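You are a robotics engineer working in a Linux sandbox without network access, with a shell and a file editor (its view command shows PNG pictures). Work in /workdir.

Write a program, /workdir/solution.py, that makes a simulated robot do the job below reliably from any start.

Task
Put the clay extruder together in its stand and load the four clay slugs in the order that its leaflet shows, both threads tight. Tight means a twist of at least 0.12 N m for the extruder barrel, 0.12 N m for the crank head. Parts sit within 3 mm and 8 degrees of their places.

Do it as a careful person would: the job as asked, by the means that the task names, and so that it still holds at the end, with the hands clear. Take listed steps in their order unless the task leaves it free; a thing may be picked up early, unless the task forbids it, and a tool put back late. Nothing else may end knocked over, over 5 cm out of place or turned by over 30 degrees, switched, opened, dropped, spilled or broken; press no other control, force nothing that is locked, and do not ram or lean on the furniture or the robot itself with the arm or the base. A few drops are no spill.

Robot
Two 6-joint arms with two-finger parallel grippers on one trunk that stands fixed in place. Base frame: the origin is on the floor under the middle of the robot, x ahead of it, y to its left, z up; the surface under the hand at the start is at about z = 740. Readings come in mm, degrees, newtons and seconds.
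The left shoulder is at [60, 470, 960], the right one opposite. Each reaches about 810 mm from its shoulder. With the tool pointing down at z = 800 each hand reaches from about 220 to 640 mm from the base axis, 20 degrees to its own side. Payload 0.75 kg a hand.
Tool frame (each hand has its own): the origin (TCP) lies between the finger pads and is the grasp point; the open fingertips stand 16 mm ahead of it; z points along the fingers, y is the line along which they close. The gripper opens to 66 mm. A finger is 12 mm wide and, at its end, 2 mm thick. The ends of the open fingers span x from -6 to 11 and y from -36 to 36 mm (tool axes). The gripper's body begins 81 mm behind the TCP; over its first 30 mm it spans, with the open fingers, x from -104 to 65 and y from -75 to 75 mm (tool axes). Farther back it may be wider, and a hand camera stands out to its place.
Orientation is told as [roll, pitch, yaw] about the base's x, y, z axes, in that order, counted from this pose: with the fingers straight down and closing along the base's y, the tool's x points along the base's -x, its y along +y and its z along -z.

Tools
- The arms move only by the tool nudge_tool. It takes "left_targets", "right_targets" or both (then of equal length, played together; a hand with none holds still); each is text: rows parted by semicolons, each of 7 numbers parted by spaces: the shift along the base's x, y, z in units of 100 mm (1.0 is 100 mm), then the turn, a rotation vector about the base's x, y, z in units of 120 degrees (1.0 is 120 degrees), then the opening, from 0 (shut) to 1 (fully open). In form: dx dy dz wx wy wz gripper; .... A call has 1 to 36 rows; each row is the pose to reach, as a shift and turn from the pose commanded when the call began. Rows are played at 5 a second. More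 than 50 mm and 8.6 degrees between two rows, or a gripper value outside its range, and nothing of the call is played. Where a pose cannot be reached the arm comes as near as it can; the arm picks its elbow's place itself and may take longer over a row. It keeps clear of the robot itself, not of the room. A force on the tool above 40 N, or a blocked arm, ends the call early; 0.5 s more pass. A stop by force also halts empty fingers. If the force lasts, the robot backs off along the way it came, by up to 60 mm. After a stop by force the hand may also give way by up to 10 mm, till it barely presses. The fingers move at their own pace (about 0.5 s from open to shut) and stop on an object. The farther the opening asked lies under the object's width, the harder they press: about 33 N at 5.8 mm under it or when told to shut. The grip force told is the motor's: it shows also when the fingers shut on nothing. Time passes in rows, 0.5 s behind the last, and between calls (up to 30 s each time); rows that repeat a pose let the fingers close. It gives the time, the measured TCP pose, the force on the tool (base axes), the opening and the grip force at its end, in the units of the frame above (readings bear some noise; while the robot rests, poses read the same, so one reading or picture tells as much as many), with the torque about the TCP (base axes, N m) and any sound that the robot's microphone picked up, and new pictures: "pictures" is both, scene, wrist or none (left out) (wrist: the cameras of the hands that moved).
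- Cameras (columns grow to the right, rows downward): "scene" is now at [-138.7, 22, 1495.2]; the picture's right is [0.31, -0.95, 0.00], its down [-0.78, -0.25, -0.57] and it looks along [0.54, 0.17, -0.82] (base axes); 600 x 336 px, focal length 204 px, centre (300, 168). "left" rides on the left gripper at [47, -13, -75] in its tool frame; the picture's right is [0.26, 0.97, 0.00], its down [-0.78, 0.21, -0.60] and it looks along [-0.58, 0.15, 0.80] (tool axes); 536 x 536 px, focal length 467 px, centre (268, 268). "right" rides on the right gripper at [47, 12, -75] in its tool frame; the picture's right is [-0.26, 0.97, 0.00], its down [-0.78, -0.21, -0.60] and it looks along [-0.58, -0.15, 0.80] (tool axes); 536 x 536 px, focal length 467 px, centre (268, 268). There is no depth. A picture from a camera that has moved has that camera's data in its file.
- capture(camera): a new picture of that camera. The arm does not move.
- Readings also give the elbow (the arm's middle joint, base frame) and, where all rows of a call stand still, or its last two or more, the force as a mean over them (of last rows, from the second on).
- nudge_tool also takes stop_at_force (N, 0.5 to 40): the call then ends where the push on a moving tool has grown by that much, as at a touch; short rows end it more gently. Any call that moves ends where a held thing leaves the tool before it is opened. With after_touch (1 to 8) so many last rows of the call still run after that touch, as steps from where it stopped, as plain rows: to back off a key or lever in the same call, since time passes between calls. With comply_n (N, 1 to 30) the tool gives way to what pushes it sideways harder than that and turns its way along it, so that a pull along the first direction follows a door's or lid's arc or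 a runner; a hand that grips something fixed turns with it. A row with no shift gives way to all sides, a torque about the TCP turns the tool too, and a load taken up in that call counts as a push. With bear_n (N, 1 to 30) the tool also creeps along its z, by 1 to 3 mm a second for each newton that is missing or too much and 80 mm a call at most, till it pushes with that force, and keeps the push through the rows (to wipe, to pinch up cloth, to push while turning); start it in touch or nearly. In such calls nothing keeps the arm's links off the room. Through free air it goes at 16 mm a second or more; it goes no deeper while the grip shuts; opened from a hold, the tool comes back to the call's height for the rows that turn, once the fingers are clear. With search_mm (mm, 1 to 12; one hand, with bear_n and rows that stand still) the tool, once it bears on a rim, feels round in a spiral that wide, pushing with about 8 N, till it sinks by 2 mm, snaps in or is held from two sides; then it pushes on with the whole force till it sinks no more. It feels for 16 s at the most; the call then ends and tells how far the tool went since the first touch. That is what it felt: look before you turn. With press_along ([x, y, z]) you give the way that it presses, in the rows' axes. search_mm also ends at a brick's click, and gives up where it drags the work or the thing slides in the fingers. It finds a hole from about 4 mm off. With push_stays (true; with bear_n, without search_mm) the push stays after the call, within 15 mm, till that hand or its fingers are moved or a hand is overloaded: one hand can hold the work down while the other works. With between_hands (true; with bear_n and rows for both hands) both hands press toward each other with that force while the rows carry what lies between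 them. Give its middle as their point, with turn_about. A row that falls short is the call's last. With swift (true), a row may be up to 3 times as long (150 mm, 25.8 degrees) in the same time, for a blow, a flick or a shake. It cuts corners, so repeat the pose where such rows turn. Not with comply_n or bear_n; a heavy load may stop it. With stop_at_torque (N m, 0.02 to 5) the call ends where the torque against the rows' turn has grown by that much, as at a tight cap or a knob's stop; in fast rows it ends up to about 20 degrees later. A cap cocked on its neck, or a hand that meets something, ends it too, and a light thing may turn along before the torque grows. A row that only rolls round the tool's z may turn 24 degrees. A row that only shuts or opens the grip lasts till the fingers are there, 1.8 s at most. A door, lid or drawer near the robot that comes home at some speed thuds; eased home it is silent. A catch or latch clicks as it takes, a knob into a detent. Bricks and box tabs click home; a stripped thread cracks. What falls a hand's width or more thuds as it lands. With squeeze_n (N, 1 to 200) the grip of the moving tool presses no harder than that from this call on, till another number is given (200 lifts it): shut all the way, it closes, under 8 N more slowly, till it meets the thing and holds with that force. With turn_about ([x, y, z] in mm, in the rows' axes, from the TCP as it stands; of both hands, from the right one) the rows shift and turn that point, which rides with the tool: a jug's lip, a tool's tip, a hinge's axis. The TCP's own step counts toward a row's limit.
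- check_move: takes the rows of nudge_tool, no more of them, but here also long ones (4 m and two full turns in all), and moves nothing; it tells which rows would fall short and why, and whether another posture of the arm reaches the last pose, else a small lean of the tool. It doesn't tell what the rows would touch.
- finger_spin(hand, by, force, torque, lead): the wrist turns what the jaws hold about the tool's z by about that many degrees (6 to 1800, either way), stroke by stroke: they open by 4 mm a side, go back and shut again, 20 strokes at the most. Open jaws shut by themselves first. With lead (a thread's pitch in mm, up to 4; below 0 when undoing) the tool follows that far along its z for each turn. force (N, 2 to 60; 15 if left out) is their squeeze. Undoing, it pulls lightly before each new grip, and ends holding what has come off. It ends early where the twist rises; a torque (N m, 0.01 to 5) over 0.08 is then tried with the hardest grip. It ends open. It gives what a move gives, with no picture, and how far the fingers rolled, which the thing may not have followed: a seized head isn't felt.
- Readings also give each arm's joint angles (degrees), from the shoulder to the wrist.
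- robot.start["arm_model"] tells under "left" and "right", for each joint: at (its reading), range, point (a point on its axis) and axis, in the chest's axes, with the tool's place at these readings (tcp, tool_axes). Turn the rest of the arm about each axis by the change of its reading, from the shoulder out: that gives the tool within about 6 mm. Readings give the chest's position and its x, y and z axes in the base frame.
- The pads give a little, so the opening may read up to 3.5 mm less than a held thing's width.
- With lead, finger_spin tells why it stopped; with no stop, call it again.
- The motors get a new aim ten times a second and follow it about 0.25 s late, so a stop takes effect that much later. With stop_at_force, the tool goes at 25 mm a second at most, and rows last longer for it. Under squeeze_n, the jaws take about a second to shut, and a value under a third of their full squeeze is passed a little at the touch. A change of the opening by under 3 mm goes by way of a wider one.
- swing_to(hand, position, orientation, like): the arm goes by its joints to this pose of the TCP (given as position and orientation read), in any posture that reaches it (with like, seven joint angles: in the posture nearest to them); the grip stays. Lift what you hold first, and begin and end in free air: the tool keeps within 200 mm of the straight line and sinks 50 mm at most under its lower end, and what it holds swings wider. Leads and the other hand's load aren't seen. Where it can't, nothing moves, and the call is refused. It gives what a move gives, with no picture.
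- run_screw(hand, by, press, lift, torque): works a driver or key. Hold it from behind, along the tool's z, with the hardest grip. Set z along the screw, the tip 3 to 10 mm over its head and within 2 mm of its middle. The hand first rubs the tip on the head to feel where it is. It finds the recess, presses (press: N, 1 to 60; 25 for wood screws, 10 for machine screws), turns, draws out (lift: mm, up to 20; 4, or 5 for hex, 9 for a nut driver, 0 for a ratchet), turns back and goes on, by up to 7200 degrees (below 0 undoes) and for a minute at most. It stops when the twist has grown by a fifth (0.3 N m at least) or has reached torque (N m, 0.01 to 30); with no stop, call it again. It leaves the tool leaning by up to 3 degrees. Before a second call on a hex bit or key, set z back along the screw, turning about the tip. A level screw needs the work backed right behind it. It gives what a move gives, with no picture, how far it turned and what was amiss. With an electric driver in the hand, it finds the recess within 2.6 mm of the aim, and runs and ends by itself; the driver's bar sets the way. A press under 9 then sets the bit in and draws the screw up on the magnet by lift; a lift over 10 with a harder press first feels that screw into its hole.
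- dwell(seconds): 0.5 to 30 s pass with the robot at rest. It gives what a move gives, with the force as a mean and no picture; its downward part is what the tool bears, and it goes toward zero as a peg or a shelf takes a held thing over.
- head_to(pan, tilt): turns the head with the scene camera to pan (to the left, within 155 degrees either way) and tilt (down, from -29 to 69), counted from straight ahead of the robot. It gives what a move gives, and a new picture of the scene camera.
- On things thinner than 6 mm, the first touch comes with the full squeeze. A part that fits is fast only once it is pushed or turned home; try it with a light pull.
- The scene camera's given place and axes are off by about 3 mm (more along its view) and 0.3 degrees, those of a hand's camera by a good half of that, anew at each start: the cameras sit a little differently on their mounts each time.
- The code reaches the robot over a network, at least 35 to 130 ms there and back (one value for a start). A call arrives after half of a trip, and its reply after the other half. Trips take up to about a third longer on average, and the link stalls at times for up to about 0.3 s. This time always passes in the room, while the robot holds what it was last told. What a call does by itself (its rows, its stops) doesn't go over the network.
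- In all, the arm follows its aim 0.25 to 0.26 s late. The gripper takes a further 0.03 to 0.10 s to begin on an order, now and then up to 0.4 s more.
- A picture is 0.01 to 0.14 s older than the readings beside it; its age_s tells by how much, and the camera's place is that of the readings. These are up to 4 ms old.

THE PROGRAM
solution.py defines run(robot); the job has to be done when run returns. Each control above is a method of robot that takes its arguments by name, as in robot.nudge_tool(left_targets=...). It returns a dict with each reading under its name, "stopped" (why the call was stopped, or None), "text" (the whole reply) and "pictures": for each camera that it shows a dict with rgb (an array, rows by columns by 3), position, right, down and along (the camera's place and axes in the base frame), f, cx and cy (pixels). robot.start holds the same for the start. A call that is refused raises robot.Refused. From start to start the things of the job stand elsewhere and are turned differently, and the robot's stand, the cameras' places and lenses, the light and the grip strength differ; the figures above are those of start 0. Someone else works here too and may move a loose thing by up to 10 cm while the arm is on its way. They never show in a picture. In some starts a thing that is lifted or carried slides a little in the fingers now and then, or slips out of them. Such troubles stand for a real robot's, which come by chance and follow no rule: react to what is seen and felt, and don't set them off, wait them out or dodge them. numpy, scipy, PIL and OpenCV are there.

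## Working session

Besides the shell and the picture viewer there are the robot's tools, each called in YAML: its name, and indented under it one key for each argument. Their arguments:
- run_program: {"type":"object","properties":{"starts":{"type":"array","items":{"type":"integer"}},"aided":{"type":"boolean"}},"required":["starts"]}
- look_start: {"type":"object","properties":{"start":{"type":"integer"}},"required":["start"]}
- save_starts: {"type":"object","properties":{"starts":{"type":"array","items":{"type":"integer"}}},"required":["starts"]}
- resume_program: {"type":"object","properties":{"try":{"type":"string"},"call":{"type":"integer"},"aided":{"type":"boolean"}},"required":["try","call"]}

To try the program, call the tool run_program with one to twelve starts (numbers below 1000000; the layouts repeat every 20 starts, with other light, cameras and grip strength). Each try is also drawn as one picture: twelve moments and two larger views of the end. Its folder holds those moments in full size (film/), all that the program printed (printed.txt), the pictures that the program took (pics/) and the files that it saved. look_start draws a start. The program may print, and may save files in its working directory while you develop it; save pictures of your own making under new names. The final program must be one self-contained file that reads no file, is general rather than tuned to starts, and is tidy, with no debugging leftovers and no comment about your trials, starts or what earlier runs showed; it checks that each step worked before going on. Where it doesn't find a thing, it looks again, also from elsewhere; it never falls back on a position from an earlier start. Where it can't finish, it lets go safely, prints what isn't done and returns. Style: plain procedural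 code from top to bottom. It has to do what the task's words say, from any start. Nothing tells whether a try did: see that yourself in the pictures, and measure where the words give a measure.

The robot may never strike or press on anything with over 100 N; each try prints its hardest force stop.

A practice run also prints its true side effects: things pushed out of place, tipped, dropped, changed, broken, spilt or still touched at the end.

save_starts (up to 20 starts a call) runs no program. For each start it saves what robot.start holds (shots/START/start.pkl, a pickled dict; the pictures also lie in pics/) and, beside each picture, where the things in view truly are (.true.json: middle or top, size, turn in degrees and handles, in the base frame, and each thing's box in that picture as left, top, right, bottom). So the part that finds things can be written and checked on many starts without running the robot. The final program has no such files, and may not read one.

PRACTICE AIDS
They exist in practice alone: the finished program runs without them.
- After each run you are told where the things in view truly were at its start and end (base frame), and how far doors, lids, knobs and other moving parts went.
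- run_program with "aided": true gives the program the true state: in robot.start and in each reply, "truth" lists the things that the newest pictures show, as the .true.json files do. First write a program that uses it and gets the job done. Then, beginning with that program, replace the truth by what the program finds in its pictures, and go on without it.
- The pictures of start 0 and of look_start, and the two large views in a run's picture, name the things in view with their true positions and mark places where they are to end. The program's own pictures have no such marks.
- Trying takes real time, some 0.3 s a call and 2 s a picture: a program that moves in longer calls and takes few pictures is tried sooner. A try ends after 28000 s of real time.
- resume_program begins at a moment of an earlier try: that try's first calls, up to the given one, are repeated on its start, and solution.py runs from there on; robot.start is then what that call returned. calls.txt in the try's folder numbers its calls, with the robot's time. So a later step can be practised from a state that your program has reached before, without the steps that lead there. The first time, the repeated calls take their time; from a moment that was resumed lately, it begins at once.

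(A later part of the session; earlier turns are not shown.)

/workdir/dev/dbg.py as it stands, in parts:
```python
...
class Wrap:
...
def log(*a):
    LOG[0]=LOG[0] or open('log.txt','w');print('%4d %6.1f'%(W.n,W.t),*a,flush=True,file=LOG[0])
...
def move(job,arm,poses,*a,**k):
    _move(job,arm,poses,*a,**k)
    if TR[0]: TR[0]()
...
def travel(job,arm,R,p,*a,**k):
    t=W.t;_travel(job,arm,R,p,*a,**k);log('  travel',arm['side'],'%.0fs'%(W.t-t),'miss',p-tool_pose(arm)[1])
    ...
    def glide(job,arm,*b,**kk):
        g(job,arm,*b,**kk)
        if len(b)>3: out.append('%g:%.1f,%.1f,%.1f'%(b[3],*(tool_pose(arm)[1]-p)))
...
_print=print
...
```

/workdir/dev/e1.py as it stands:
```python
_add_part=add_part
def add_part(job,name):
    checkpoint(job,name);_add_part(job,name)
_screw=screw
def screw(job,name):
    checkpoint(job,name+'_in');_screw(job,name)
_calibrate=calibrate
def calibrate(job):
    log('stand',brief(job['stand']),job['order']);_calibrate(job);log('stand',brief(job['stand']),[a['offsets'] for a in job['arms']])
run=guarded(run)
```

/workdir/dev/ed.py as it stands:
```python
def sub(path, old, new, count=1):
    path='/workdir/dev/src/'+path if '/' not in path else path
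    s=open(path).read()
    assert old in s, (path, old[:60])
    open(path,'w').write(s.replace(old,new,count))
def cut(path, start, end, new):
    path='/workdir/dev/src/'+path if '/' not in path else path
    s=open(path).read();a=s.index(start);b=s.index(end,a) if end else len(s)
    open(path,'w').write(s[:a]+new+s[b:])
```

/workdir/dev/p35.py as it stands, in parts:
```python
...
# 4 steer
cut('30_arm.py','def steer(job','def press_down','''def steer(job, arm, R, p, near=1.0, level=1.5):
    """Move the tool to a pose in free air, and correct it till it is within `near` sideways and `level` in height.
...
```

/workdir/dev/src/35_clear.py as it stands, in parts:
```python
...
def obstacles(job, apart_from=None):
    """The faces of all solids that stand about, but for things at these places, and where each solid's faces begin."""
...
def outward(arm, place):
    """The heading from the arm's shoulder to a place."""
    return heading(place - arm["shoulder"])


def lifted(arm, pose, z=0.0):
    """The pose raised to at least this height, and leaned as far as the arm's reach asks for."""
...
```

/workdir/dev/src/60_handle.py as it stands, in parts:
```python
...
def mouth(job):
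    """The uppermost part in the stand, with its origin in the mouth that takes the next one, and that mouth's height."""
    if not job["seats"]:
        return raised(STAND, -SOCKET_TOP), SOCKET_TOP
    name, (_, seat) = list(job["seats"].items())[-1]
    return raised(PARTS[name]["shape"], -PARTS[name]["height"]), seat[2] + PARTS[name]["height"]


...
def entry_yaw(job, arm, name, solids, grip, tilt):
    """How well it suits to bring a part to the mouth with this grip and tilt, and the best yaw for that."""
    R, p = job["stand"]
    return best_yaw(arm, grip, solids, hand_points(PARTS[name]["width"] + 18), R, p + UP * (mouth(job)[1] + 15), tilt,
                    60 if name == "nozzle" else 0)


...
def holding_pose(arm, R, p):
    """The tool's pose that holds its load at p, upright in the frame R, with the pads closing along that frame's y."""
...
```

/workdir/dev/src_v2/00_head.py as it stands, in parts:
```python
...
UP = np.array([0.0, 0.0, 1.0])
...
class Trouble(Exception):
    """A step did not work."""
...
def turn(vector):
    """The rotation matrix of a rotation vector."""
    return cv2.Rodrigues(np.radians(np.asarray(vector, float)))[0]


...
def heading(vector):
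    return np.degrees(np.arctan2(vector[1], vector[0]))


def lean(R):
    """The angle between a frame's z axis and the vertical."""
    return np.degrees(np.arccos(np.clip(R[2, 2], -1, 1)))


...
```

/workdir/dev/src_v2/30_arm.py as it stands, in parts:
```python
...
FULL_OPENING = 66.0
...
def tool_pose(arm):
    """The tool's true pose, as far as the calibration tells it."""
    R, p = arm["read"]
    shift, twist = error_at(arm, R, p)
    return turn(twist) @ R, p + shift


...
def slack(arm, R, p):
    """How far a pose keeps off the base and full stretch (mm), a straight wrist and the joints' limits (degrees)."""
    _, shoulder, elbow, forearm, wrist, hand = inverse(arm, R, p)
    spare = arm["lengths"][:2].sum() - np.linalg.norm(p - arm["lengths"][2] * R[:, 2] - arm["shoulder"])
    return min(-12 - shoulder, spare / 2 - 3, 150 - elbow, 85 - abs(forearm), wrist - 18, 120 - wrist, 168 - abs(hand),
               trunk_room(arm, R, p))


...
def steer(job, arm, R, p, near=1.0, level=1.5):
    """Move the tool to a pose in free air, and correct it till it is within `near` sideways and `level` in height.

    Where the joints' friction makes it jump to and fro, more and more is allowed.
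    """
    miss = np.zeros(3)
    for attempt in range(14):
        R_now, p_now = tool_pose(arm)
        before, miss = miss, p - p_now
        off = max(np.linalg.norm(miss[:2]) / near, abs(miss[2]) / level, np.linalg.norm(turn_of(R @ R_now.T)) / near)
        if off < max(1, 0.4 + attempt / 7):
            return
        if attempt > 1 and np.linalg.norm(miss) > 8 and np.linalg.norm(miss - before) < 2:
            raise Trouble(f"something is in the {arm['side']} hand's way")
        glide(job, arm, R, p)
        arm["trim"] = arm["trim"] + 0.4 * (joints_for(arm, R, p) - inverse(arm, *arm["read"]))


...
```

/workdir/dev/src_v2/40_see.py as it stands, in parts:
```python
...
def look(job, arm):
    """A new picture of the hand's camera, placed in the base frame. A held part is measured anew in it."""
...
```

```bash
cd /workdir && grep -n "PRINT\|CHECKPOINT\|STOP" runs/030_start166/log.txt | cut -c1-200; awk '$1>=28 && $1<=135' runs/030_start166/log.txt | grep -v "fit fallen.*share 0\.[0-4]" | cut -c1-230 | head -120
```

```text
35:  27   87.3 CHECKPOINT nozzle
60:  43  128.7 STOP nudge_tool stopped in row 19 (right hand): the held thing left the tool; the commanded pose is now the measured one
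64:  44  129.5 PRINT nozzle: the right arm was stopped: stopped in row 19 (right hand): the held thing left the tool; the commanded pose is now the measured one
82:  53  151.2 PRINT nozzle: the nozzle doesn't show in the stand
113:  80  219.9 STOP nudge_tool stopped in row 4 (right hand): the force on the tool passed its limit at 40 N (the readings are from after the stop); the commanded pose is now the measured one
118:  81  220.8 PRINT nozzle: the right arm was stopped: stopped in row 4 (right hand): the force on the tool passed its limit at 40 N (the readings are from after the stop); the commanded pose is now
164: 122  316.1 CHECKPOINT die
198: 144  371.1 CHECKPOINT barrel
229: 172  434.9 CHECKPOINT barrel_in
256: 225  528.9 PRINT barrel: something is in the left hand's way
260: 228  534.8 CHECKPOINT barrel_in
328: 373  778.6 CHECKPOINT purple
363: 400  841.5 CHECKPOINT white
400: 425  902.1 CHECKPOINT pink
435: 458  976.0 CHECKPOINT black
486: 512 1107.3 CHECKPOINT piston
520: 538 1170.2 CHECKPOINT crank
549: 569 1243.6 CHECKPOINT crank_in
596: 642 1388.7 PRINT crank: something is in the left hand's way
600: 645 1394.7 CHECKPOINT crank_in
698: 825 1731.4 PRINT The extruder is put together and loaded, and both threads are tight.
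  28   88.4 locate   crank
  28   88.4 look_at  left [432.  176.  779.5] 270 0.00
  29   92.8   travel left 4s miss [ 1.4 -1.9  0.2]
  30   93.6   fit fit_part share 0.97 n 157 p [439.4 180.5 738.8] r [  0.6   0.4 131.4] sd [0.6 0.3 1.  0.2 0.3 0.4] from [438. 182. 740.]
  30   93.6 locate   barrel
  30   93.6 look_at  left [542.  202.  782.5] 270 0.00
  31   98.7   travel left 5s miss [ 1.5 -3.3  1.7]
  32   99.5   fit fit_part share 0.89 n 158 p [514.2 193.5 739. ] r [-0.   0.2 -0. ] sd [0.4 0.3 1.  0.2 0.3 0. ] from [526. 188. 740.]
  32   99.5   fit fit_part share 0.88 n 158 p [514.2 193.5 738.9] r [-0.   0.2 -0. ] sd [0.4 0.3 1.  0.2 0.3 0. ] from [500. 202. 740.]
  32   99.5   fit fit_part share 0.31 n 59 p [470.4 340.  739.9] r [-0.  -0.1  0. ] sd [0.9 1.  2.4 0.4 0.4 0. ] from [466. 320. 740.]
  32   99.5 locate   nozzle
  33  104.6   travel left 5s miss [2.3 0.7 1.3]
  33  104.6 look_at  right [ 440. -214.  749.] 270 0.00
  34  108.6   travel right 4s miss [-2.1 -1.  -0.6]
  35  109.6   fit fit_part share 0.94 n 124 p [ 440.3 -216.1  741.3] r [ 0.1 -0.1  5.6] sd [0.7 0.3 1.1 0.5 0.4 1.4] from [ 442. -216.  740.]
  35  109.6   plan  nozzle -> {score=6.35 arm=right R=R[ 33.  152.9  -7. ]}
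  35  109.6 pick  right nozzle (10 3 16) R[ 33.  152.9  -7. ]
  36  114.7   travel right 5s miss [1.4 1.1 1.9]
  37  115.5   fit fit_part share 0.95 n 256 p [ 442.9 -218.2  742.7] r [-0.4 -0.3  5.6] sd [0.2 0.1 0.2 0.3 0.2 0.5] from [ 440.3 -216.1  741.3]
  38  117.7   steer 2.5 4 9.6,-3.6,-11.6/0.7 0.2,-0.2,0.8/0.1 | lead [-0.  -0.1  0.   0.  -0.  -0.1]
  39  119.4   steer 1.1 1.3 3.2,-1.6,-6.5/0.1 0.9,0.2,1.1/0.3 | lead [-0.  -0.1 -0.  -0.   0.  -0.2]
  40  120.6   fingers 0 -> 31.2 19.6
  41  122.7 put_in  right nozzle
  42  123.5   fit measure_load share 0.96 n 246 p [ 1.9 -1.1 15.8] r [ -40.7 -151.5    8.3] sd [0.1 0.  0.2 0.3 0.2 0.3] from [ 2.  -0.  15.4]
  43  128.7 STOP nudge_tool stopped in row 19 (right hand): the held thing left the tool; the commanded pose is now the measured one
  43  128.7 TEXT nudge_tool stopped in row 19 (right hand): the held thing left the tool; the commanded pose is now the measured one
  44  129.5 line_up TROUBLE the right arm was stopped: stopped in row 19 (right hand): the held thing left the tool; the commanded pose is now the measured one
  44  129.5 put_in TROUBLE the right arm was stopped: stopped in row 19 (right hand): the held thing left the tool; the commanded pose is now the measured one
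  44  129.5 PRINT nozzle: the right arm was stopped: stopped in row 19 (right hand): the held thing left the tool; the commanded pose is now the measured one
  44  129.5 recover 
  44  129.5 note_loss  right
  46  132.6   fingers 66.0 -> 66.0 0.1
  47  135.7   rise 70 [ 0.3  1.  80.8]
  47  135.7 look_at  right [474.6  36.5 790.8] 210 0 16
  48  138.5   travel right 3s miss [-0.8  0.9 -1.2]
  49  139.3   fit measure_seat share 0.94 n 425 p [475.   36.  782.5] r [-0.1 -0.3  0.1] sd [0.1 0.1 0.2 0.1 0.1 0.1] from [474.6  36.5 781.8]
  49  139.3   fit measure_seat share 0.53 n 117 p [475.   35.9 781.3] r [ 0.   0.1 57.6] sd [0.2 0.2 0.3 0.7 0.7 2. ] from [475.   36.  782.5]
  49  139.3 look_at  right [474.6  36.5 790.8] 210 50 16
  50  143.7   travel right 4s miss [0.9 1.1 1.3]
  51  144.6   fit measure_seat share 0.90 n 426 p [472.   38.4 783.2] r [0.2 0.1 0.9] sd [0.1 0.1 0.2 0.1 0.1 0.1] from [474.6  36.5 781.8]
  51  144.6   fit measure_seat share 0.46 n 122 p [472.   38.4 783.3] r [-1.   1.3 51.7] sd [0.2 0.2 0.3 0.7 0.7 1.8] from [472.   38.4 783.2]
  51  144.6 look_at  right [474.6  36.5 790.8] 210 -50 16
  52  150.3   travel right 6s miss [0.  0.6 0.8]
  53  151.2   fit measure_seat share 0.81 n 442 p [475.4  33.  783. ] r [-0.2 -0.2  0.2] sd [0.1 0.1 0.2 0.1 0.1 0.1] from [474.6  36.5 781.8]
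  53  151.2   fit measure_seat share 0.53 n 116 p [475.4  33.  782.9] r [-0.2  1.  19.9] sd [0.2 0.2 0.3 0.7 0.6 2.1] from [475.4  33.  783. ]
  53  151.2 measure_seat TROUBLE the nozzle doesn't show in the stand
  53  151.2 PRINT nozzle: the nozzle doesn't show in the stand
  53  151.2 recover 
  55  154.8   fingers 66.0 -> 66.0 0.1
  56  157.9   rise 70 [-0.3  0.4 64. ]
  57  164.0   travel right 6s miss [-1.4 -0.9 -1.4]
  58  165.1 locate   nozzle
  58  165.1 look_at  right [490.  -6. 749.] 270 0.00
  59  171.2   travel right 6s miss [-0.6 -0.5  0.3]
  60  172.1   fit fit_part share 0.70 n 123 p [489.8  -2.5 739.5] r [ 0.1 -0.  -3.7] sd [0.7 0.5 1.3 0.5 0.5 1.7] from [492.   0. 740.]
  60  172.1   fit fit_part share 0.28 n 83 p [511.   90.5 741. ] r [ 0.1 -0.1 23. ] sd [1.5 1.8 2.2 0.5 0.5 4.1] from [516.  96. 740.]
  60  172.1   fit fallen nozzle lean 1 hd -117 share 0.82 n 131 p [483.   -7.1 755.6] r [ 1.2 -0.7  6.2] sd [0.6 0.4 1.1 1.3 1.1 1.3] from [488.  -2. 756.]
  60  172.1   fit fallen nozzle lean 56 hd 1 share 0.50 n 70 p [508.2  88.4 750.3] r [13.7 55.2 27.6] sd [2.7 3.5 4.1 8.4 0.9 5.6] from [512.  92. 756.]
  60  172.1   plan  nozzle -> {score=3.29 arm=right R=R[-120.6  108.2   25.6]}
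  60  172.1 pick  right nozzle (10 3 16) R[-120.6  108.2   25.6]
  61  183.6   travel right 12s miss [ 0.4  1.5 -0.4]
  62  184.5   fit fallen nozzle lean 1 hd -64 share 0.84 n 253 p [482.6  -3.7 757.4] r [0.7 0.3 5.9] sd [0.1 0.2 0.2 0.3 0.4 0.5] from [482.9  -7.3 764.6]
  63  186.5   steer 2.5 4 -0.2,11.6,-13.2/1.2 1.0,-0.2,-0.8/0.2 | lead [-0.   0.1 -0.1  0.1 -0.  -0.1]
  64  188.2   steer 1.1 1.3 0.6,3.0,-8.1/0.2 0.8,-0.7,-0.8/0.3 | lead [-0.1  0.2 -0.2  0.1  0.  -0.1]
  65  189.5   fingers 0 -> 31.3 20.0
  66  191.6 put_in  right nozzle
  67  192.4   fit measure_load share 0.96 n 251 p [ 3.4 -1.2 15.3] r [ 115.  -114.9  -24.1] sd [0.1 0.  0.2 0.3 0.2 0.3] from [ 3.1  0.1 15.7]
  68  197.8   travel right 5s miss [1.  1.8 2.2]
  69  198.7   fit measure_load share 0.96 n 253 p [ 4.6 -1.2 18.3] r [ 115.1 -115.1  -23.5] sd [0.1 0.  0.2 0.3 0.2 0.3] from [ 3.4 -1.2 15.3]
  69  198.7   fit measure_mouth share 0.92 n 405 p [474.6  34.5 793.2] r [-0.3  0.   0.1] sd [0.1 0.  0.1 0.1 0.1 0.1] from [474.6  36.5 790.5]
  69  198.7   measure_mouth   -> (R[-0.3  0.   0.1] [474.6  34.5 793.2])
  71  202.8   steer 2 3 -3.4,-2.5,2.8/0.5 2.5,0.9,0.2/0.1 0.5,0.8,-0.4/0.2 | lead [-0.1  0.4 -0.7  0.1  0.3 -0.2]
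  72  203.7   fit measure_load share 0.96 n 253 p [ 4.5 -1.2 18.3] r [ 115.1 -115.2  -23.4] sd [0.1 0.  0.2 0.3 0.2 0.3] from [ 4.6 -1.2 18.3]
  72  203.7   fingertip_room right -> 10.43
  73  205.7   steer 0.6 1.5 0.4,0.7,-8.1/0.2 0.0,0.0,0.1/0.4 | lead [-0.   0.3 -0.5 -0.  -0.  -0.1]
  73  205.7   line_up  right nozzle -> (R[-0.3  0.1 30.2] [474.6  34.5 793.2])
  73  205.7   fingertip_room right -> 10.43
  80  219.9 STOP nudge_tool stopped in row 4 (right hand): the force on the tool passed its limit at 40 N (the readings are from after the stop); the commanded pose is now the measured one
  80  219.9 TEXT nudge_tool stopped in row 4 (right hand): the force on the tool passed its limit at 40 N (the readings are from after the stop); the commanded pose is now the measured one
  81  220.8   down 0:1.4,1.4,10.9 0.5:1.2,0.2,7.8 0.5:2.0,2.8,10.0 1:0.6,1.1,6.2 1:1.3,1.0,6.9 2:0.6,0.2,5.4
  81  220.8 lower TROUBLE the right arm was stopped: stopped in row 4 (right hand): the force on the tool passed its limit at 40 N (the readings are from after the stop); the commanded pose is now the measured one
  81  220.8 put_in TROUBLE the right arm was stopped: stopped in row 4 (right hand): the force on the tool passed its limit at 40 N (the readings are from after the stop); the commanded pose is now the measured one
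  81  220.8 PRINT nozzle: the right arm was stopped: stopped in row 4 (right hand): the force on the tool passed its limit at 40 N (the readings are from after the stop); the commanded pose is now the measured one
  81  220.8 recover 
  81  220.8 set_down  right R[ 0.   0.  96.2] [482.6  -3.7 757.4]
  82  222.8   rise 25 [ 0.5 -0.  21.7]
  83  227.8   travel right 5s miss [-0.2  0.1  0.6]
  88  238.0   down 0:0.4,-0.3,14.4 0:-0.1,0.2,11.6 0:-0.3,-0.7,8.4 0:-0.3,-0.2,3.1 0:1.2,1.4,3.0
  90  240.9   fingers 66.0 -> 65.8 0.1
  92  245.2   rise 33 [ 0.9 -0.2 32.7]
  94  247.9   fingers 66.0 -> 65.8 0.0
  95  251.0   rise 70 [ 1.3 -0.7 77.4]
  96  256.6   travel right 6s miss [-0.6 -1.1 -1.6]
  97  257.7 locate   nozzle
  97  257.7 look_at  right [490.  -4. 749.] 270 0.00
  98  263.9   travel right 6s miss [-0.1  2.2 -1. ]
  99  264.8   fit fit_part share 0.74 n 121 p [490.1  -0.9 740.8] r [ 0.   0.1 13.7] sd [0.7 0.5 1.4 0.5 0.5 1.7] from [492.   2. 740.]
  99  264.8   fit fit_part share 0.27 n 83 p [510.7  90.  741. ] r [ 0.1 -0.1 37.9] sd [1.4 1.7 2.2 0.5 0.5 4.3] from [516.  96. 740.]
  99  264.8   fit fallen nozzle lean 1 hd -127 share 0.81 n 129 p [484.1  -5.3 755.6] r [ 0.9 -0.8  5.8] sd [0.6 0.4 1.2 1.2 1.1 1.4] from [490.   0. 756.]
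  99  264.8   plan  nozzle -> {score=2.83 arm=right R=R[-120.1  108.6   25.5]}
  99  264.8 pick  right nozzle (10 3 16) R[-120.1  108.6   25.5]
 100  275.3   travel right 10s miss [ 0.5  2.4 -0.7]
 101  276.1   fit fallen nozzle lean 1 hd -61 share 0.83 n 250 p [483.7  -1.9 757.7] r [0.6 0.3 6.1] sd [0.1 0.2 0.2 0.3 0.4 0.5] from [484.   -5.4 764.6]
 102  278.1   steer 2.5 4 -0.1,12.3,-13.5/1.1 -0.4,1.4,-0.9/0.1 | lead [ 0.   0.1 -0.1  0.  -0.   0.1]
 104  281.4   steer 1.1 1.3 -0.8,4.6,-8.2/0.1 -1.0,1.6,0.4/0.2 0.4,-0.1,0.2/0.2 | lead [ 0.1  0.2 -0.4 -0.   0.1  0.3]
 105  282.7   fingers 0 -> 31.3 19.6
 106  284.8 put_in  right nozzle
 107  285.6   fit measure_load share 0.97 n 252 p [ 3.3 -1.2 15.5] r [ 114.7 -114.8  -24.7] sd [0.1 0.  0.2 0.3 0.2 0.3] from [ 3.   0.1 15.7]
 108  291.2   travel right 6s miss [ 2.3 -0.7 -1.7]
 109  292.1   fit measure_load share 0.97 n 253 p [ 4.6 -1.2 19. ] r [ 114.8 -114.9  -24.1] sd [0.1 0.  0.2 0.3 0.2 0.3] from [ 3.3 -1.2 15.5]
 109  292.1   fit measure_mouth share 0.90 n 395 p [474.7  34.6 793.4] r [-0.2  0.1  0.1] sd [0.1 0.  0.1 0.1 0.1 0.1] from [474.6  36.5 790.5]
 109  292.1   measure_mouth   -> (R[-0.2  0.1  0.1] [474.6  34.6 793.4])
 110  294.6   steer 2 3 -2.1,-5.0,-0.4/0.8 0.4,-0.4,0.2/0.2 | lead [-0.   0.  -0.  -0.   0.  -0.1]
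 111  295.5   fit measure_load share 0.96 n 253 p [ 4.6 -1.2 18.9] r [ 114.8 -114.8  -24.1] sd [0.1 0.  0.2 0.3 0.2 0.3] from [ 4.6 -1.2 19. ]
 111  295.5   fingertip_room right -> 10.99
 112  297.6   steer 0.6 1.5 0.4,-0.4,-7.5/0.2 0.4,-0.2,-1.1/0.2 | lead [-0.   0.   0.1 -0.1 -0.1 -0. ]
 112  297.6   line_up  right nozzle -> (R[-0.2  0.1 30.2] [474.6  34.6 793.4])
 112  297.6   fingertip_room right -> 10.99
 117  307.2   down 0:1.2,2.3,10.2 0:-0.1,0.5,6.8 0:-0.6,-0.4,1.8 0:0.2,0.0,2.0 0.5:-0.2,-0.9,0.8
 117  307.2   lower  right nozzle R[-0.2  0.1 30.2] [474.6  34.6 793.4] -> True
```

```bash
cd /workdir && cat dev/cl.py; python3 dev/cl.py 030_start166 68 82; python3 dev/cl.py 030_start166 110 118; awk '($1>=205 && $1<=240)||($1>=630&&$1<=650)' runs/030_start166/log.txt | cut -c1-260
```

```text
import pickle,numpy as np,sys,glob
np.set_printoptions(precision=1,suppress=True,linewidth=200,floatmode='fixed')
from scipy.spatial.transform import Rotation
f=open(glob.glob('/workdir/runs/%s*/calls.pkl'%sys.argv[1])[0],'rb');a,b=int(sys.argv[2]),int(sys.argv[3])
while True:
    try:c=pickle.load(f)
    except EOFError:break
    if a<=c['n']<=b: print(c['n'],c['side'][0],c['rows'],c['true'][1],'z',(np.degrees(c['true'][0][:2,2])),'aimz %.0f'%c['aim'][1][2],'qr',c['qr'],'lag',c['qc']-c['qr'],'Fz %.0f'%c['F'][2],c['op'],(c['stopped'] or '')[:30])
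68 r 21 [474.9  36.6 829.8] z [18.8 11.7] aimz 852 qr [ 52.5 -20.0  30.6  -8.1  58.2  26.4] lag [ 0.0 -1.6 -1.3 -0.0  0.4 -0.1] Fz -4 31.3 
69 r 1 [475.0  36.7 830.0] z [18.8 11.7] aimz 852 qr [ 52.5 -20.0  30.5  -8.1  58.3  26.4] lag [ 0.0 -1.7 -1.2 -0.1  0.3 -0.1] Fz -3 31.3 
70 r 5 [469.2  33.3 832.6] z [18.7 11.2] aimz 853 qr [ 52.8 -21.9  33.6  -8.6  57.6  27.1] lag [-0.1 -1.2 -1.9  0.1  0.8 -0.4] Fz -2 31.3 
71 r 5 [471.2  33.3 833.2] z [18.6 11.1] aimz 853 qr [ 52.6 -21.3  32.3  -8.4  58.5  26.6] lag [-0.0 -1.4 -1.2  0.0  0.2 -0.2] Fz -3 31.3 
72 r 1 [471.3  33.4 833.5] z [18.6 11.1] aimz 853 qr [ 52.6 -21.3  32.3  -8.3  58.5  26.5] lag [-0.0 -1.4 -1.2 -0.1  0.2 -0.1] Fz -3 31.3 
73 r 5 [471.6  34.1 825.3] z [18.4 11.0] aimz 845 qr [ 52.6 -20.3  31.8  -8.3  58.1  26.5] lag [ 0.0 -1.8 -0.4 -0.2 -0.4  0.1] Fz -2 31.3 
74 r 7 [473.1  35.4 825.3] z [18.8 11.4] aimz 841 qr [ 52.6 -20.2  31.9  -8.5  57.4  26.5] lag [ 0.0 -1.7  0.0 -0.2 -0.5  0.4] Fz -1 31.3 
75 r 7 [472.8  34.3 822.1] z [18.8 11.2] aimz 838 qr [ 52.6 -20.2  32.5  -8.7  57.0  26.8] lag [ 0.0 -1.5 -0.5 -0.0 -0.0  0.1] Fz -1 31.3 
76 r 7 [473.6  36.9 824.4] z [18.9 11.7] aimz 834 qr [ 52.6 -19.9  31.5  -8.4  57.2  26.7] lag [ 0.0 -1.6  0.6 -0.3 -0.6  0.2] Fz 0 31.3 
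77 r 8 [472.2  35.2 820.6] z [18.6 11.2] aimz 833 qr [ 52.6 -19.9  31.9  -8.5  57.3  26.8] lag [-0.0 -1.6  0.2 -0.2 -0.4  0.1] Fz 1 31.3 
78 r 7 [472.9  35.1 821.2] z [18.8 11.2] aimz 830 qr [ 52.6 -19.9  32.0  -8.7  57.1  26.8] lag [ 0.0 -1.2  0.3 -0.1 -0.7  0.2] Fz 3 31.3 
79 r 7 [472.2  34.3 819.8] z [18.8 11.3] aimz 824 qr [ 52.6 -20.2  32.9  -8.6  56.5  26.9] lag [ 0.0 -0.5 -0.5 -0.0  0.1  0.1] Fz 8 31.3 
81 r 7 [471.4  33.8 814.0] z [18.4 10.8] aimz 822 qr [ 52.7 -19.4  32.2  -8.6  57.0  26.9] lag [-0.0 -1.2  0.2 -0.0 -0.6  0.1] Fz -2 31.3 stopped in row 4 (right hand):
82 r 7 [472.0  33.8 835.7] z [18.3 10.6] aimz 859 qr [ 52.6 -20.5  30.2  -8.3  60.3  26.4] lag [ 0.0 -2.4  0.1 -0.0 -0.1 -0.1] Fz -4 31.3 
110 r 5 [471.0  34.4 833.6] z [19.0 11.6] aimz 853 qr [ 52.7 -21.8  33.5  -8.6  57.1  27.1] lag [-0.0 -1.9 -0.4 -0.0  0.1 -0.2] Fz -2 31.3 
111 r 1 [471.0  34.4 833.7] z [19.0 11.6] aimz 853 qr [ 52.7 -21.8  33.5  -8.6  57.1  27.1] lag [-0.0 -1.9 -0.4 -0.0  0.1 -0.2] Fz -2 31.3 
112 r 5 [471.1  34.2 827.3] z [19.0 11.5] aimz 846 qr [ 52.7 -21.3  33.7  -8.7  56.5  27.0] lag [-0.0 -1.9 -0.2 -0.1 -0.3  0.1] Fz -1 31.3 
113 r 7 [472.6  36.3 825.4] z [19.2 11.7] aimz 842 qr [ 52.7 -20.6  32.7  -8.7  56.5  27.0] lag [-0.0 -2.4  1.1 -0.2 -0.8  0.3] Fz 0 31.3 
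114 r 8 [471.3  34.4 822.0] z [19.0 11.6] aimz 841 qr [ 52.7 -21.0  34.0  -8.8  55.7  27.0] lag [-0.0 -1.9 -0.1 -0.2 -0.3  0.3] Fz -2 31.3 
115 r 7 [470.8  33.6 817.0] z [19.1 11.6] aimz 837 qr [ 52.7 -20.9  34.8  -9.0  54.9  27.4] lag [-0.0 -1.8 -0.7 -0.0  0.2 -0.1] Fz -2 31.3 
116 r 5 [471.6  34.0 817.2] z [19.2 11.7] aimz 834 qr [ 52.7 -20.8  34.7  -9.0  54.7  27.5] lag [-0.0 -1.6 -0.5 -0.0  0.0 -0.1] Fz -2 31.3 
117 r 5 [471.2  33.1 815.9] z [19.0 11.6] aimz 831 qr [ 52.6 -20.9  35.0  -8.9  54.6  27.4] lag [ 0.0 -1.3 -0.7 -0.1  0.1  0.0] Fz 1 31.3 
118 r 5 [471.3  33.0 815.8] z [19.1 11.7] aimz 834 qr [ 52.6 -20.9  35.2  -9.0  54.4  27.5] lag [-0.0 -1.7 -0.5  0.0  0.1 -0.1] Fz -2 31.3 
 205  493.4   fingers 0 -> 28.2 20.1
 205  493.4   grip tcp [473.6  36.9 860.5] yaw 25.7 F [0.5 0.3 0.1] T -0.01 op 28.2
 218  510.2   twists -1 -3 -1 0 -5 -5 0 1 -2 -2 3 2 0
 218  510.2   stroke 144 turned 144 dev [-1.3 -0.6 -4. ] [ 0.4  0.8 -3.2] op 27.1
 220  513.1   fingers 66.0 -> 65.9 0.1
 221  515.8   rise 51 [-0.3 -0.8 44.6]
 222  523.4   travel left 8s miss [ 2.   1.5 -2.4]
 223  524.2   fit fit_part share 0.91 n 277 p [473.7  36.7 795.3] r [-0.   0.8 73.1] sd [0.2 0.1 0.3 0.1 0.1 0. ] from [474.6  38.1 796.6]
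 225  528.9   steer 2.5 4 6.7,2.8,-48.3/3.3 1.5,-0.0,8.0/1.0 2.0,-1.5,8.5/0.8 | lead [ 0.1 -0.6  0.1  0.1 -0.2 -0.2]
 225  528.9 screw TROUBLE something is in the left hand's way
 225  528.9 PRINT barrel: something is in the left hand's way
 225  528.9 recover 
 227  531.8   fingers 66.0 -> 65.9 0.0
 228  534.8   rise 70 [ 1.  -1.5 73.6]
 228  534.8 CHECKPOINT barrel_in
 228  534.8 screw  barrel
 228  534.8   plan_strokes  barrel -> (left 8 (-118.29 25.71))
 229  537.2   travel left 2s miss [ 2.9  0.2 -2.2]
 230  538.0   fit fit_part share 0.87 n 276 p [473.6  37.  795.5] r [ 0.   0.8 73.1] sd [0.2 0.1 0.3 0.1 0.1 0. ] from [474.6  36.5 795.3]
 231  541.0   steer 2.5 4 7.4,3.4,-46.7/3.3 1.5,1.1,2.7/0.5 | lead [ 0.1  0.  -0.1  0.   0.1 -0.1]
 232  542.7   steer 1.1 3.0 2.5,1.6,-5.2/0.5 -0.6,-0.7,1.6/0.1 | lead [ 0.  -0.1  0.1  0.   0.  -0.1]
 233  543.9   fingers 0 -> 27.7 20.5
 233  543.9   grip tcp [473.6  37.2 858.1] yaw 25.7 F [-12.1  12.8   0.3] T -0.06 op 27.7
 631 1361.8   steer 1.1 3.0 1.3,-1.1,-6.3/0.3 1.0,0.5,-1.1/0.3 0.5,-2.4,6.1/0.1 1.8,-1.2,3.2/0.4 1.3,-0.3,1.0/0.2 0.1,0.2,-0.3/0.3 | lead [ 0.2  0.3 -0.9 -0.3  0.6 -0. ]
 632 1363.1   fingers 0 -> 33.2 19.8
 632 1363.1   grip tcp [473.5  40.2 888.8] yaw -89.8 F [ 4.3 -4.8  0.3] T 0.01 op 33.2
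 635 1366.7   twists -3 3 -2
 635 1366.7   stroke 31 turned 28 dev [-0.6  0.2 -0.3] [-0.4  1.  -0.1] op 33.2
 637 1369.5   fingers 66.0 -> 65.8 0.1
 638 1373.2   rise 95 [-0.4  0.7 92.7]
 639 1380.9   travel left 8s miss [1.2 0.9 1.9]
 640 1381.8   fit fit_part share 0.93 n 235 p [474.2  38.  869.3] r [  0.5   0.7 130.5] sd [0.2 0.1 0.3 0.1 0.1 0.1] from [473.6  37.4 868.9]
 642 1388.7   steer 2.5 4 22.2,12.1,-77.4/5.9 2.7,0.2,10.5/1.2 2.1,0.4,9.7/0.8 | lead [ 0.1 -0.8  0.2  0.1 -0.1 -0. ]
 642 1388.7 screw TROUBLE something is in the left hand's way
 642 1388.7 PRINT crank: something is in the left hand's way
 642 1388.7 recover 
 644 1391.6   fingers 66.0 -> 65.9 0.2
 645 1394.7   rise 70 [-0.8  0.2 67. ]
 645 1394.7 CHECKPOINT crank_in
 645 1394.7 screw  crank
 645 1394.7   plan_strokes  crank -> (left 16 (-120.29 27.71))
 646 1397.0   travel left 2s miss [1.7 2.6 5.1]
 647 1397.9   fit fit_part share 0.94 n 237 p [474.6  38.  869.4] r [  0.4   0.7 130.5] sd [0.2 0.1 0.2 0.1 0.1 0.1] from [474.6  36.5 869.8]
 650 1406.8   steer 2.5 4 21.9,14.7,-75.0/5.4 1.8,1.4,4.9/0.7 0.6,-0.8,11.4/0.9 0.4,-0.2,2.4/0.4 | lead [ 0.1 -1.2  1.2  0.1 -0.7 -0.1]
```

```bash
cd /workdir/dev && cat > p41.py <<'E'
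from ed import *
sub('30_arm.py','''        if attempt > 1 and np.linalg.norm(miss) > 8 and np.linalg.norm(miss - before) < 2:
''','''        if attempt > 1 and max(np.linalg.norm(miss[:2]), -miss[2]) > 8 and np.linalg.norm(miss - before) < 2:
''')
E
python3 p41.py; cat > x_drop2.py <<'E'
RNG=[None];DROPS={}
def drop(job,arm,mode):
    """dev only: open the fingers while carrying"""
    rng=RNG[0];R,p=tool_pose(arm);d=(job['stand'][1]-p)*[1,1,0];n=np.linalg.norm(d);name=arm['load']['name']
    if mode=='mouth':
        look(job,arm);up,foot=arm['load']['R'][:,2],arm['load']['p'];tilt=heading([-up[2],-up[0]])
        yaw=entry_yaw(job,arm,name,obstacles(job,job['stand'][1]),(0,foot[0],foot[2]),tilt)[1]
        travel(job,arm,*lifted(arm,holding_pose(arm,turn(UP*yaw),job['stand'][1]+UP*(mouth(job)[1]+16)+np.r_[rng.normal(0,5,2),0])))
    else:
        glide(job,arm,*lifted(arm,(R,p),p[2]+rng.uniform(25,45)))
        R,p=tool_pose(arm);side=turn(UP*outward(arm,p))[:,1];ax=turn(UP*rng.uniform(-50,50))@side
        cur=180-lean(R);S=turn(-ax*(55 if cur<20 else -55))@R
        if slack(arm,S,p)<0: S=turn(-ax*35)@R
        if slack(arm,S,p)>0: glide(job,arm,S,p)
    move(job,arm,[arm['aim']]*3,FULL_OPENING);log('DROP',name,mode,tool_pose(arm)[1])
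    raise Trouble('dropped on purpose, '+mode)
_put_in2=put_in
def put_in(job,arm,name):
    if name in DROPS: drop(job,arm,DROPS.pop(name))
    _put_in2(job,arm,name)
_run2=run
def run(robot):
    rng=RNG[0]=np.random.default_rng(int(abs(robot.start['left_position'][0])*10))
    DROPS.update({n:str(rng.choice(['table','table','mouth'])) for n in rng.permutation(['nozzle','nozzle','die','die','barrel','purple','white','pink','black','piston','crank'])[:5]})
    _print(DROPS);_run2(robot)
E
cd .. && python3 dev/build.py dev/dbg.py dev/e1.py dev/x_drop2.py
```

```text
1809 lines
```

run_program:
  starts: [200,201,203,204]

```text
start 200: the program ran to its end; ended at 1817 s after 728 calls; force stops 0; side effects: none; picture: runs/031_start200/film.png
truly, at the start (base frame, mm): extruder nozzle middle [539.0, 13.0, 749.0], turned 169.0 degrees; die disc middle [497.0, -235.0, 757.0], turned -88.0 degrees; purple clay slug middle [379.0, -153.0, 747.0], turned -7.0 degrees; white clay slug middle [370.0, 121.0, 747.0], turned -46.0 degrees; pink clay slug middle [255.0, -65.0, 747.0], turned 174.0 degrees; black clay slug middle [413.0, 156.0, 747.0], turned -100.0 degrees; brass piston middle [269.0, 81.0, 748.0], turned -111.0 degrees; extruder barrel middle [552.0, -161.0, 783.0], turned -97.0 degrees; crank head middle [485.0, 136.0, 779.0], turned 54.0 degrees; label middle [393.0, 323.0, 802.0], turned -90.0 degrees; label stand middle [395.0, 323.0, 771.0], turned -90.0 degrees; extruder stand middle [425.0, -15.0, 765.0], turned -90.0 degrees; die rest middle [497.0, -235.0, 747.0], turned -88.0 degrees; oval teal stone middle [365.0, -335.0, 745.0], turned -90.0 degrees; small daisy stone middle [330.0, -382.0, 745.0], turned -70.0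 degrees; pink mailer right inner wall middle [343.0, 413.0, 741.0], turned to -0.0 degrees (shut 90.0, open 0.0)
truly, at the end (base frame, mm): pink clay slug middle [255.0, -65.0, 747.0], turned 174.0 degrees; brass piston middle [269.0, 81.0, 748.0], turned -111.0 degrees; extruder barrel middle [425.0, -15.0, 833.0], turned -3.0 degrees; crank head middle [485.0, 136.0, 779.0], turned 54.0 degrees; label middle [393.0, 323.0, 802.0], turned -90.0 degrees; pink mailer right outer wall middle [343.0, 475.0, 741.0], turned to -0.0 degrees (shut 90.0, open 0.0); pink mailer right wall top middle [343.0, 444.0, 741.0], turned to -0.0 degrees (shut 90.0, open 0.0); brass necklace middle [394.0, -540.0, 753.0], turned -90.0 degrees; pink mailer right inner wall middle [343.0, 413.0, 741.0], turned to -0.0 degrees (shut 90.0, open 0.0); pink mailer right front ear middle [265.0, 484.0, 741.0], turned to -0.0 degrees (shut 90.0, open 0.0); small daisy stone middle [330.0, -382.0, 745.0], turned -70.0 degrees; setting pad middle [395.0, -540.0, 745.0], turned -90.0 degrees; pink mailer right back ear middle [421.0, 484.0, 741.0], turned to 0.0 degrees (shut 90.0, open 0.0); purple teardrop stone middle [398.0, -384.0, 745.0], turned -115.0 degrees; label stand middle [395.0, 323.0, 771.0], turned -90.0 degrees; pink mailer middle [343.0, 585.0, 741.0], turned -90.0 degrees
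truly, parts that move: pink mailer right inner wall turns from 90 (shut) to 0 (open) degrees: -0 at the start, -0 to -0 on the way, -0 at the end; pink mailer right outer wall turns from 90 (shut) to 0 (open) degrees: -0 at the start, -0 to -0 on the way, -0 at the end; pink mailer right wall top turns from 90 (shut) to 0 (open) degrees: -0 at the start, -0 to -0 on the way, -0 at the end; pink mailer right front ear turns from 90 (shut) to 0 (open) degrees: -0 at the start, -0 to -0 on the way, -0 at the end; pink mailer right back ear turns from 90 (shut) to 0 (open) degrees: 0 at the start, 0 to 0 on the way, 0 at the end; pink mailer right lid wing turns from 90 (shut) to 0 (open) degrees: 0 at the start, 0 to 0 on the way, 0 at the end
{np.str_('barrel'): 'table', np.str_('nozzle'): 'table', np.str_('purple'): 'mouth', np.str_('black'): 'table'}
nozzle: dropped on purpose, table
barrel: dropped on purpose, table
purple: dropped on purpose, mouth
purple: the purple is stuck in the mouth
purple: the purple is stuck in the mouth
purple: the purple is stuck in the mouth
purple: the purple is stuck in the mouth
purple: the purple is stuck in the mouth
Stopped, because the purple could not be put in its place. Not done: purple, white, pink, black, piston, crank.

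start 201: the program ran to its end; ended at 1657 s after 799 calls; force stops 0; side effects: none; picture: runs/031_start201/film.png
truly, at the start (base frame, mm): extruder nozzle middle [527.0, -44.0, 749.0], turned 36.0 degrees; die disc middle [482.0, -169.0, 757.0], turned -98.0 degrees; white clay slug middle [411.0, 116.0, 747.0], turned 113.0 degrees; pink clay slug middle [538.0, 204.0, 747.0], turned -50.0 degrees; brass piston middle [310.0, 95.0, 748.0], turned -106.0 degrees; extruder barrel middle [255.0, 104.0, 783.0], turned 131.0 degrees; crank head middle [513.0, 129.0, 779.0], turned 106.0 degrees; label middle [393.0, 323.0, 802.0], turned -90.0 degrees; die rest middle [482.0, -169.0, 747.0], turned -98.0 degrees; extruder stand middle [425.0, -15.0, 765.0], turned -90.0 degrees; label stand middle [395.0, 323.0, 771.0], turned -90.0 degrees; round yellow stone middle [430.0, -335.0, 745.0], turned -105.0 degrees; small daisy stone middle [330.0, -382.0, 745.0], turned -70.0 degrees; pink mailer right inner wall middle [343.0, 413.0, 741.0], turned to -0.0 degrees (shut 90.0, open 0.0); square pink stone middle [465.0, -382.0, 745.0], turned -80.0 degrees; extruder leaflet middle [696.0, -32.0, 873.0], turned -98.0 degrees
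truly, at the end (base frame, mm): extruder nozzle middle [425.0, -15.0, 791.0], turned 28.0 degrees; extruder barrel middle [425.0, -15.0, 833.0], turned -144.0 degrees; crank head middle [425.0, -15.0, 904.0], turned 34.0 degrees; label middle [393.0, 323.0, 802.0], turned -90.0 degrees; pink mailer right outer wall middle [343.0, 475.0, 741.0], turned to -0.0 degrees (shut 90.0, open 0.0); brass necklace middle [394.0, -540.0, 753.0], turned -90.0 degrees; pink mailer right inner wall middle [343.0, 413.0, 741.0], turned to -0.0 degrees (shut 90.0, open 0.0); pink mailer right front ear middle [265.0, 484.0, 741.0], turned to -0.0 degrees (shut 90.0, open 0.0); pink mailer right back ear middle [421.0, 484.0, 741.0], turned to 0.0 degrees (shut 90.0, open 0.0); small daisy stone middle [330.0, -382.0, 745.0], turned -70.0 degrees; setting pad middle [395.0, -540.0, 745.0], turned -90.0 degrees; purple teardrop stone middle [398.0, -384.0, 745.0], turned -115.0 degrees; label stand middle [395.0, 323.0, 771.0], turned -90.0 degrees; pink mailer middle [343.0, 585.0, 741.0], turned -90.0 degrees; pink mailer front wall middle [264.0, 585.0, 741.0], turned to 0.0 degrees (shut 90.0, open 0.0); oval teal stone middle [365.0, -335.0, 745.0], turned -90.0 degrees
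truly, parts that move: pink mailer right inner wall turns from 90 (shut) to 0 (open) degrees: -0 at the start, -0 to -0 on the way, -0 at the end; pink mailer right outer wall turns from 90 (shut) to 0 (open) degrees: -0 at the start, -0 to -0 on the way, -0 at the end; pink mailer right wall top turns from 90 (shut) to 0 (open) degrees: -0 at the start, -0 to -0 on the way, -0 at the end; pink mailer right front ear turns from 90 (shut) to 0 (open) degrees: -0 at the start, -0 to -0 on the way, -0 at the end; pink mailer right back ear turns from 90 (shut) to 0 (open) degrees: 0 at the start, 0 to 0 on the way, 0 at the end; pink mailer front wall turns from 90 (shut) to 0 (open) degrees: 0 at the start, 0 to 0 on the way, 0 at the end; pink mailer right lid wing turns from 90 (shut) to 0 (open) degrees: 0 at the start, 0 to 0 on the way, 0 at the end; pink mailer back wall turns from 90 (shut) to 0 (open) degrees: -0 at the start, -0 to -0 on the way, -0 at the end
{np.str_('white'): 'table', np.str_('pink'): 'mouth', np.str_('barrel'): 'table', np.str_('die'): 'table', np.str_('piston'): 'table'}
die: dropped on purpose, table
barrel: dropped on purpose, table
white: dropped on purpose, table
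pink: the pink is no longer where it was
pink: dropped on purpose, mouth
piston: dropped on purpose, table
piston: the left arm was stopped: stopped in row 10 (left hand): the held thing left the tool; the commanded pose is now the measured one
The extruder is put together and loaded, and both threads are tight.

start 203: the program ran to its end; ended at 1295 s after 314 calls; force stops 0; side effects: none; picture: runs/031_start203/film.png
truly, at the start (base frame, mm): extruder nozzle middle [605.0, -53.0, 749.0], turned 104.0 degrees; die disc middle [402.0, -212.0, 757.0], turned -95.0 degrees; purple clay slug middle [344.0, 182.0, 747.0], turned -49.0 degrees; white clay slug middle [615.0, 21.0, 747.0], turned -88.0 degrees; pink clay slug middle [287.0, -99.0, 747.0], turned 75.0 degrees; black clay slug middle [330.0, 55.0, 747.0], turned 102.0 degrees; brass piston middle [526.0, 121.0, 748.0], turned 21.0 degrees; extruder barrel middle [384.0, 6.0, 783.0], turned -38.0 degrees; crank head middle [456.0, 142.0, 779.0], turned 147.0 degrees; label middle [443.0, 323.0, 802.0], turned -90.0 degrees; label stand middle [445.0, 323.0, 771.0], turned -90.0 degrees; extruder stand middle [475.0, -15.0, 765.0], turned -90.0 degrees; die rest middle [402.0, -212.0, 747.0], turned -95.0 degrees; pink mailer right inner wall middle [393.0, 413.0, 741.0], turned to -0.0 degrees (shut 90.0, open 0.0); pink mailer right wall top middle [393.0, 444.0, 741.0], turned to -0.0 degrees (shut 90.0, open 0.0); pink mailer right outer wall middle [393.0, 475.0, 741.0], turned to -0.0 degrees (shut 90.0, open 0.0)
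truly, at the end (base frame, mm): extruder nozzle middle [475.0, -15.0, 791.0], turned 90.0 degrees; purple clay slug middle [344.0, 182.0, 747.0], turned -49.0 degrees; white clay slug middle [649.0, 53.0, 747.0], turned -51.0 degrees; pink clay slug middle [287.0, -99.0, 747.0], turned 75.0 degrees; black clay slug middle [330.0, 55.0, 747.0], turned 102.0 degrees; brass piston middle [526.0, 121.0, 748.0], turned 21.0 degrees; extruder barrel middle [626.0, -3.0, 754.0], turned -74.0 degrees; crank head middle [456.0, 142.0, 779.0], turned 147.0 degrees; pink mailer right front ear middle [315.0, 484.0, 741.0], turned to -0.0 degrees (shut 90.0, open 0.0); pink mailer right outer wall middle [393.0, 475.0, 741.0], turned to -0.0 degrees (shut 90.0, open 0.0); pink mailer right wall top middle [393.0, 444.0, 741.0], turned to -0.0 degrees (shut 90.0, open 0.0); label middle [443.0, 323.0, 802.0], turned -90.0 degrees; pink mailer right inner wall middle [393.0, 413.0, 741.0], turned to -0.0 degrees (shut 90.0, open 0.0); small daisy stone middle [380.0, -382.0, 745.0], turned -70.0 degrees; brass necklace middle [444.0, -540.0, 753.0], turned -90.0 degrees; pink mailer front wall middle [314.0, 585.0, 741.0], turned to 0.0 degrees (shut 90.0, open 0.0)
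truly, parts that move: pink mailer right inner wall turns from 90 (shut) to 0 (open) degrees: -0 at the start, -0 to -0 on the way, -0 at the end; pink mailer right wall top turns from 90 (shut) to 0 (open) degrees: -0 at the start, -0 to -0 on the way, -0 at the end; pink mailer right outer wall turns from 90 (shut) to 0 (open) degrees: -0 at the start, -0 to -0 on the way, -0 at the end; pink mailer right front ear turns from 90 (shut) to 0 (open) degrees: -0 at the start, -0 to -0 on the way, -0 at the end; pink mailer front wall turns from 90 (shut) to 0 (open) degrees: 0 at the start, 0 to 0 on the way, 0 at the end; pink mailer right back ear turns from 90 (shut) to 0 (open) degrees: 0 at the start, 0 to 0 on the way, 0 at the end
{np.str_('nozzle'): 'mouth', np.str_('black'): 'table', np.str_('barrel'): 'mouth', np.str_('purple'): 'table'}
nozzle: dropped on purpose, mouth
barrel: dropped on purpose, mouth
barrel: the barrel doesn't show in the stand
barrel: the barrel lies where no hand can grip it
barrel: the barrel lies where no hand can grip it
barrel: the barrel lies where no hand can grip it
barrel: the barrel lies where no hand can grip it
Stopped, because the barrel could not be put in its place. Not done: barrel, purple, white, pink, black, piston, crank.

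start 204: the program ran to its end; ended at 1150 s after 513 calls; force stops 0; side effects: none; picture: runs/031_start204/film.png
truly, at the start (base frame, mm): extruder nozzle middle [289.0, -39.0, 749.0], turned -137.0 degrees; die disc middle [474.0, -81.0, 757.0], turned -87.0 degrees; black clay slug middle [353.0, 189.0, 747.0], turned 164.0 degrees; brass piston middle [403.0, -156.0, 748.0], turned -103.0 degrees; extruder barrel middle [298.0, 55.0, 783.0], turned -143.0 degrees; crank head middle [459.0, 239.0, 779.0], turned 157.0 degrees; label middle [393.0, 423.0, 802.0], turned -90.0 degrees; die rest middle [474.0, -81.0, 747.0], turned -87.0 degrees; oval teal stone middle [365.0, -235.0, 745.0], turned -90.0 degrees; round yellow stone middle [430.0, -235.0, 745.0], turned -105.0 degrees; label stand middle [395.0, 423.0, 771.0], turned -90.0 degrees; extruder stand middle [425.0, 85.0, 765.0], turned -90.0 degrees; small daisy stone middle [330.0, -282.0, 745.0], turned -70.0 degrees; purple teardrop stone middle [398.0, -284.0, 745.0], turned -115.0 degrees; square pink stone middle [465.0, -282.0, 745.0], turned -80.0 degrees; pink mailer right inner wall middle [343.0, 513.0, 741.0], turned to -0.0 degrees (shut 90.0, open 0.0)
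truly, at the end (base frame, mm): black clay slug middle [613.0, 172.0, 749.0], turned 177.0 degrees; extruder barrel middle [425.0, 85.0, 833.0], turned -130.0 degrees; crank head middle [459.0, 239.0, 779.0], turned 157.0 degrees; label middle [393.0, 423.0, 802.0], turned -90.0 degrees; label stand middle [395.0, 423.0, 771.0], turned -90.0 degrees; brass necklace middle [394.0, -440.0, 753.0], turned -90.0 degrees; pink mailer right inner wall middle [343.0, 513.0, 741.0], turned to -0.0 degrees (shut 90.0, open 0.0); setting pad middle [395.0, -440.0, 745.0], turned -90.0 degrees; pink mailer right outer wall middle [343.0, 575.0, 741.0], turned to -0.0 degrees (shut 90.0, open 0.0); pink mailer right front ear middle [265.0, 584.0, 741.0], turned to -0.0 degrees (shut 90.0, open 0.0); pink mailer right back ear middle [421.0, 584.0, 741.0], turned to 0.0 degrees (shut 90.0, open 0.0); small daisy stone middle [330.0, -282.0, 745.0], turned -70.0 degrees; purple teardrop stone middle [398.0, -284.0, 745.0], turned -115.0 degrees; pink mailer right lid wing middle [503.0, 591.0, 741.0], turned to 0.0 degrees (shut 90.0, open 0.0); pink mailer middle [343.0, 685.0, 741.0], turned -90.0 degrees; pink mailer front wall middle [264.0, 685.0, 741.0], turned to 0.0 degrees (shut 90.0, open 0.0)
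truly, parts that move: pink mailer right inner wall turns from 90 (shut) to 0 (open) degrees: -0 at the start, -0 to -0 on the way, -0 at the end; pink mailer right outer wall turns from 90 (shut) to 0 (open) degrees: -0 at the start, -0 to -0 on the way, -0 at the end; pink mailer right front ear turns from 90 (shut) to 0 (open) degrees: -0 at the start, -0 to -0 on the way, -0 at the end; pink mailer right back ear turns from 90 (shut) to 0 (open) degrees: 0 at the start, 0 to 0 on the way, 0 at the end; pink mailer right lid wing turns from 90 (shut) to 0 (open) degrees: 0 at the start, 0 to 0 on the way, 0 at the end; pink mailer right wall top turns from 90 (shut) to 0 (open) degrees: -0 at the start, -0 to -0 on the way, -0 at the end; pink mailer lid turns from 90 (shut) to 0 (open) degrees: -0 at the start, -0 to -0 on the way, -0 at the end; pink mailer tuck flap turns from 90 (shut) to 0 (open) degrees: -0 at the start, -0 to -0 on the way, -0 at the end
{np.str_('purple'): 'mouth', np.str_('crank'): 'table', np.str_('black'): 'table', np.str_('nozzle'): 'table', np.str_('die'): 'table'}
nozzle: dropped on purpose, table
die: dropped on purpose, table
die: the right arm was stopped: stopped in row 7 (right hand): the held thing left the tool; the commanded pose is now the measured one
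purple: dropped on purpose, mouth
purple: the purple doesn't show in the bore
purple: the purple is no longer where it was
black: dropped on purpose, table
black: the black lies where no hand can grip it
black: the black lies where no hand can grip it
black: the black lies where no hand can grip it
black: the black lies where no hand can grip it
black: the black lies where no hand can grip it
Stopped, because the black could not be put in its place. Not done: black, piston, crank.
```

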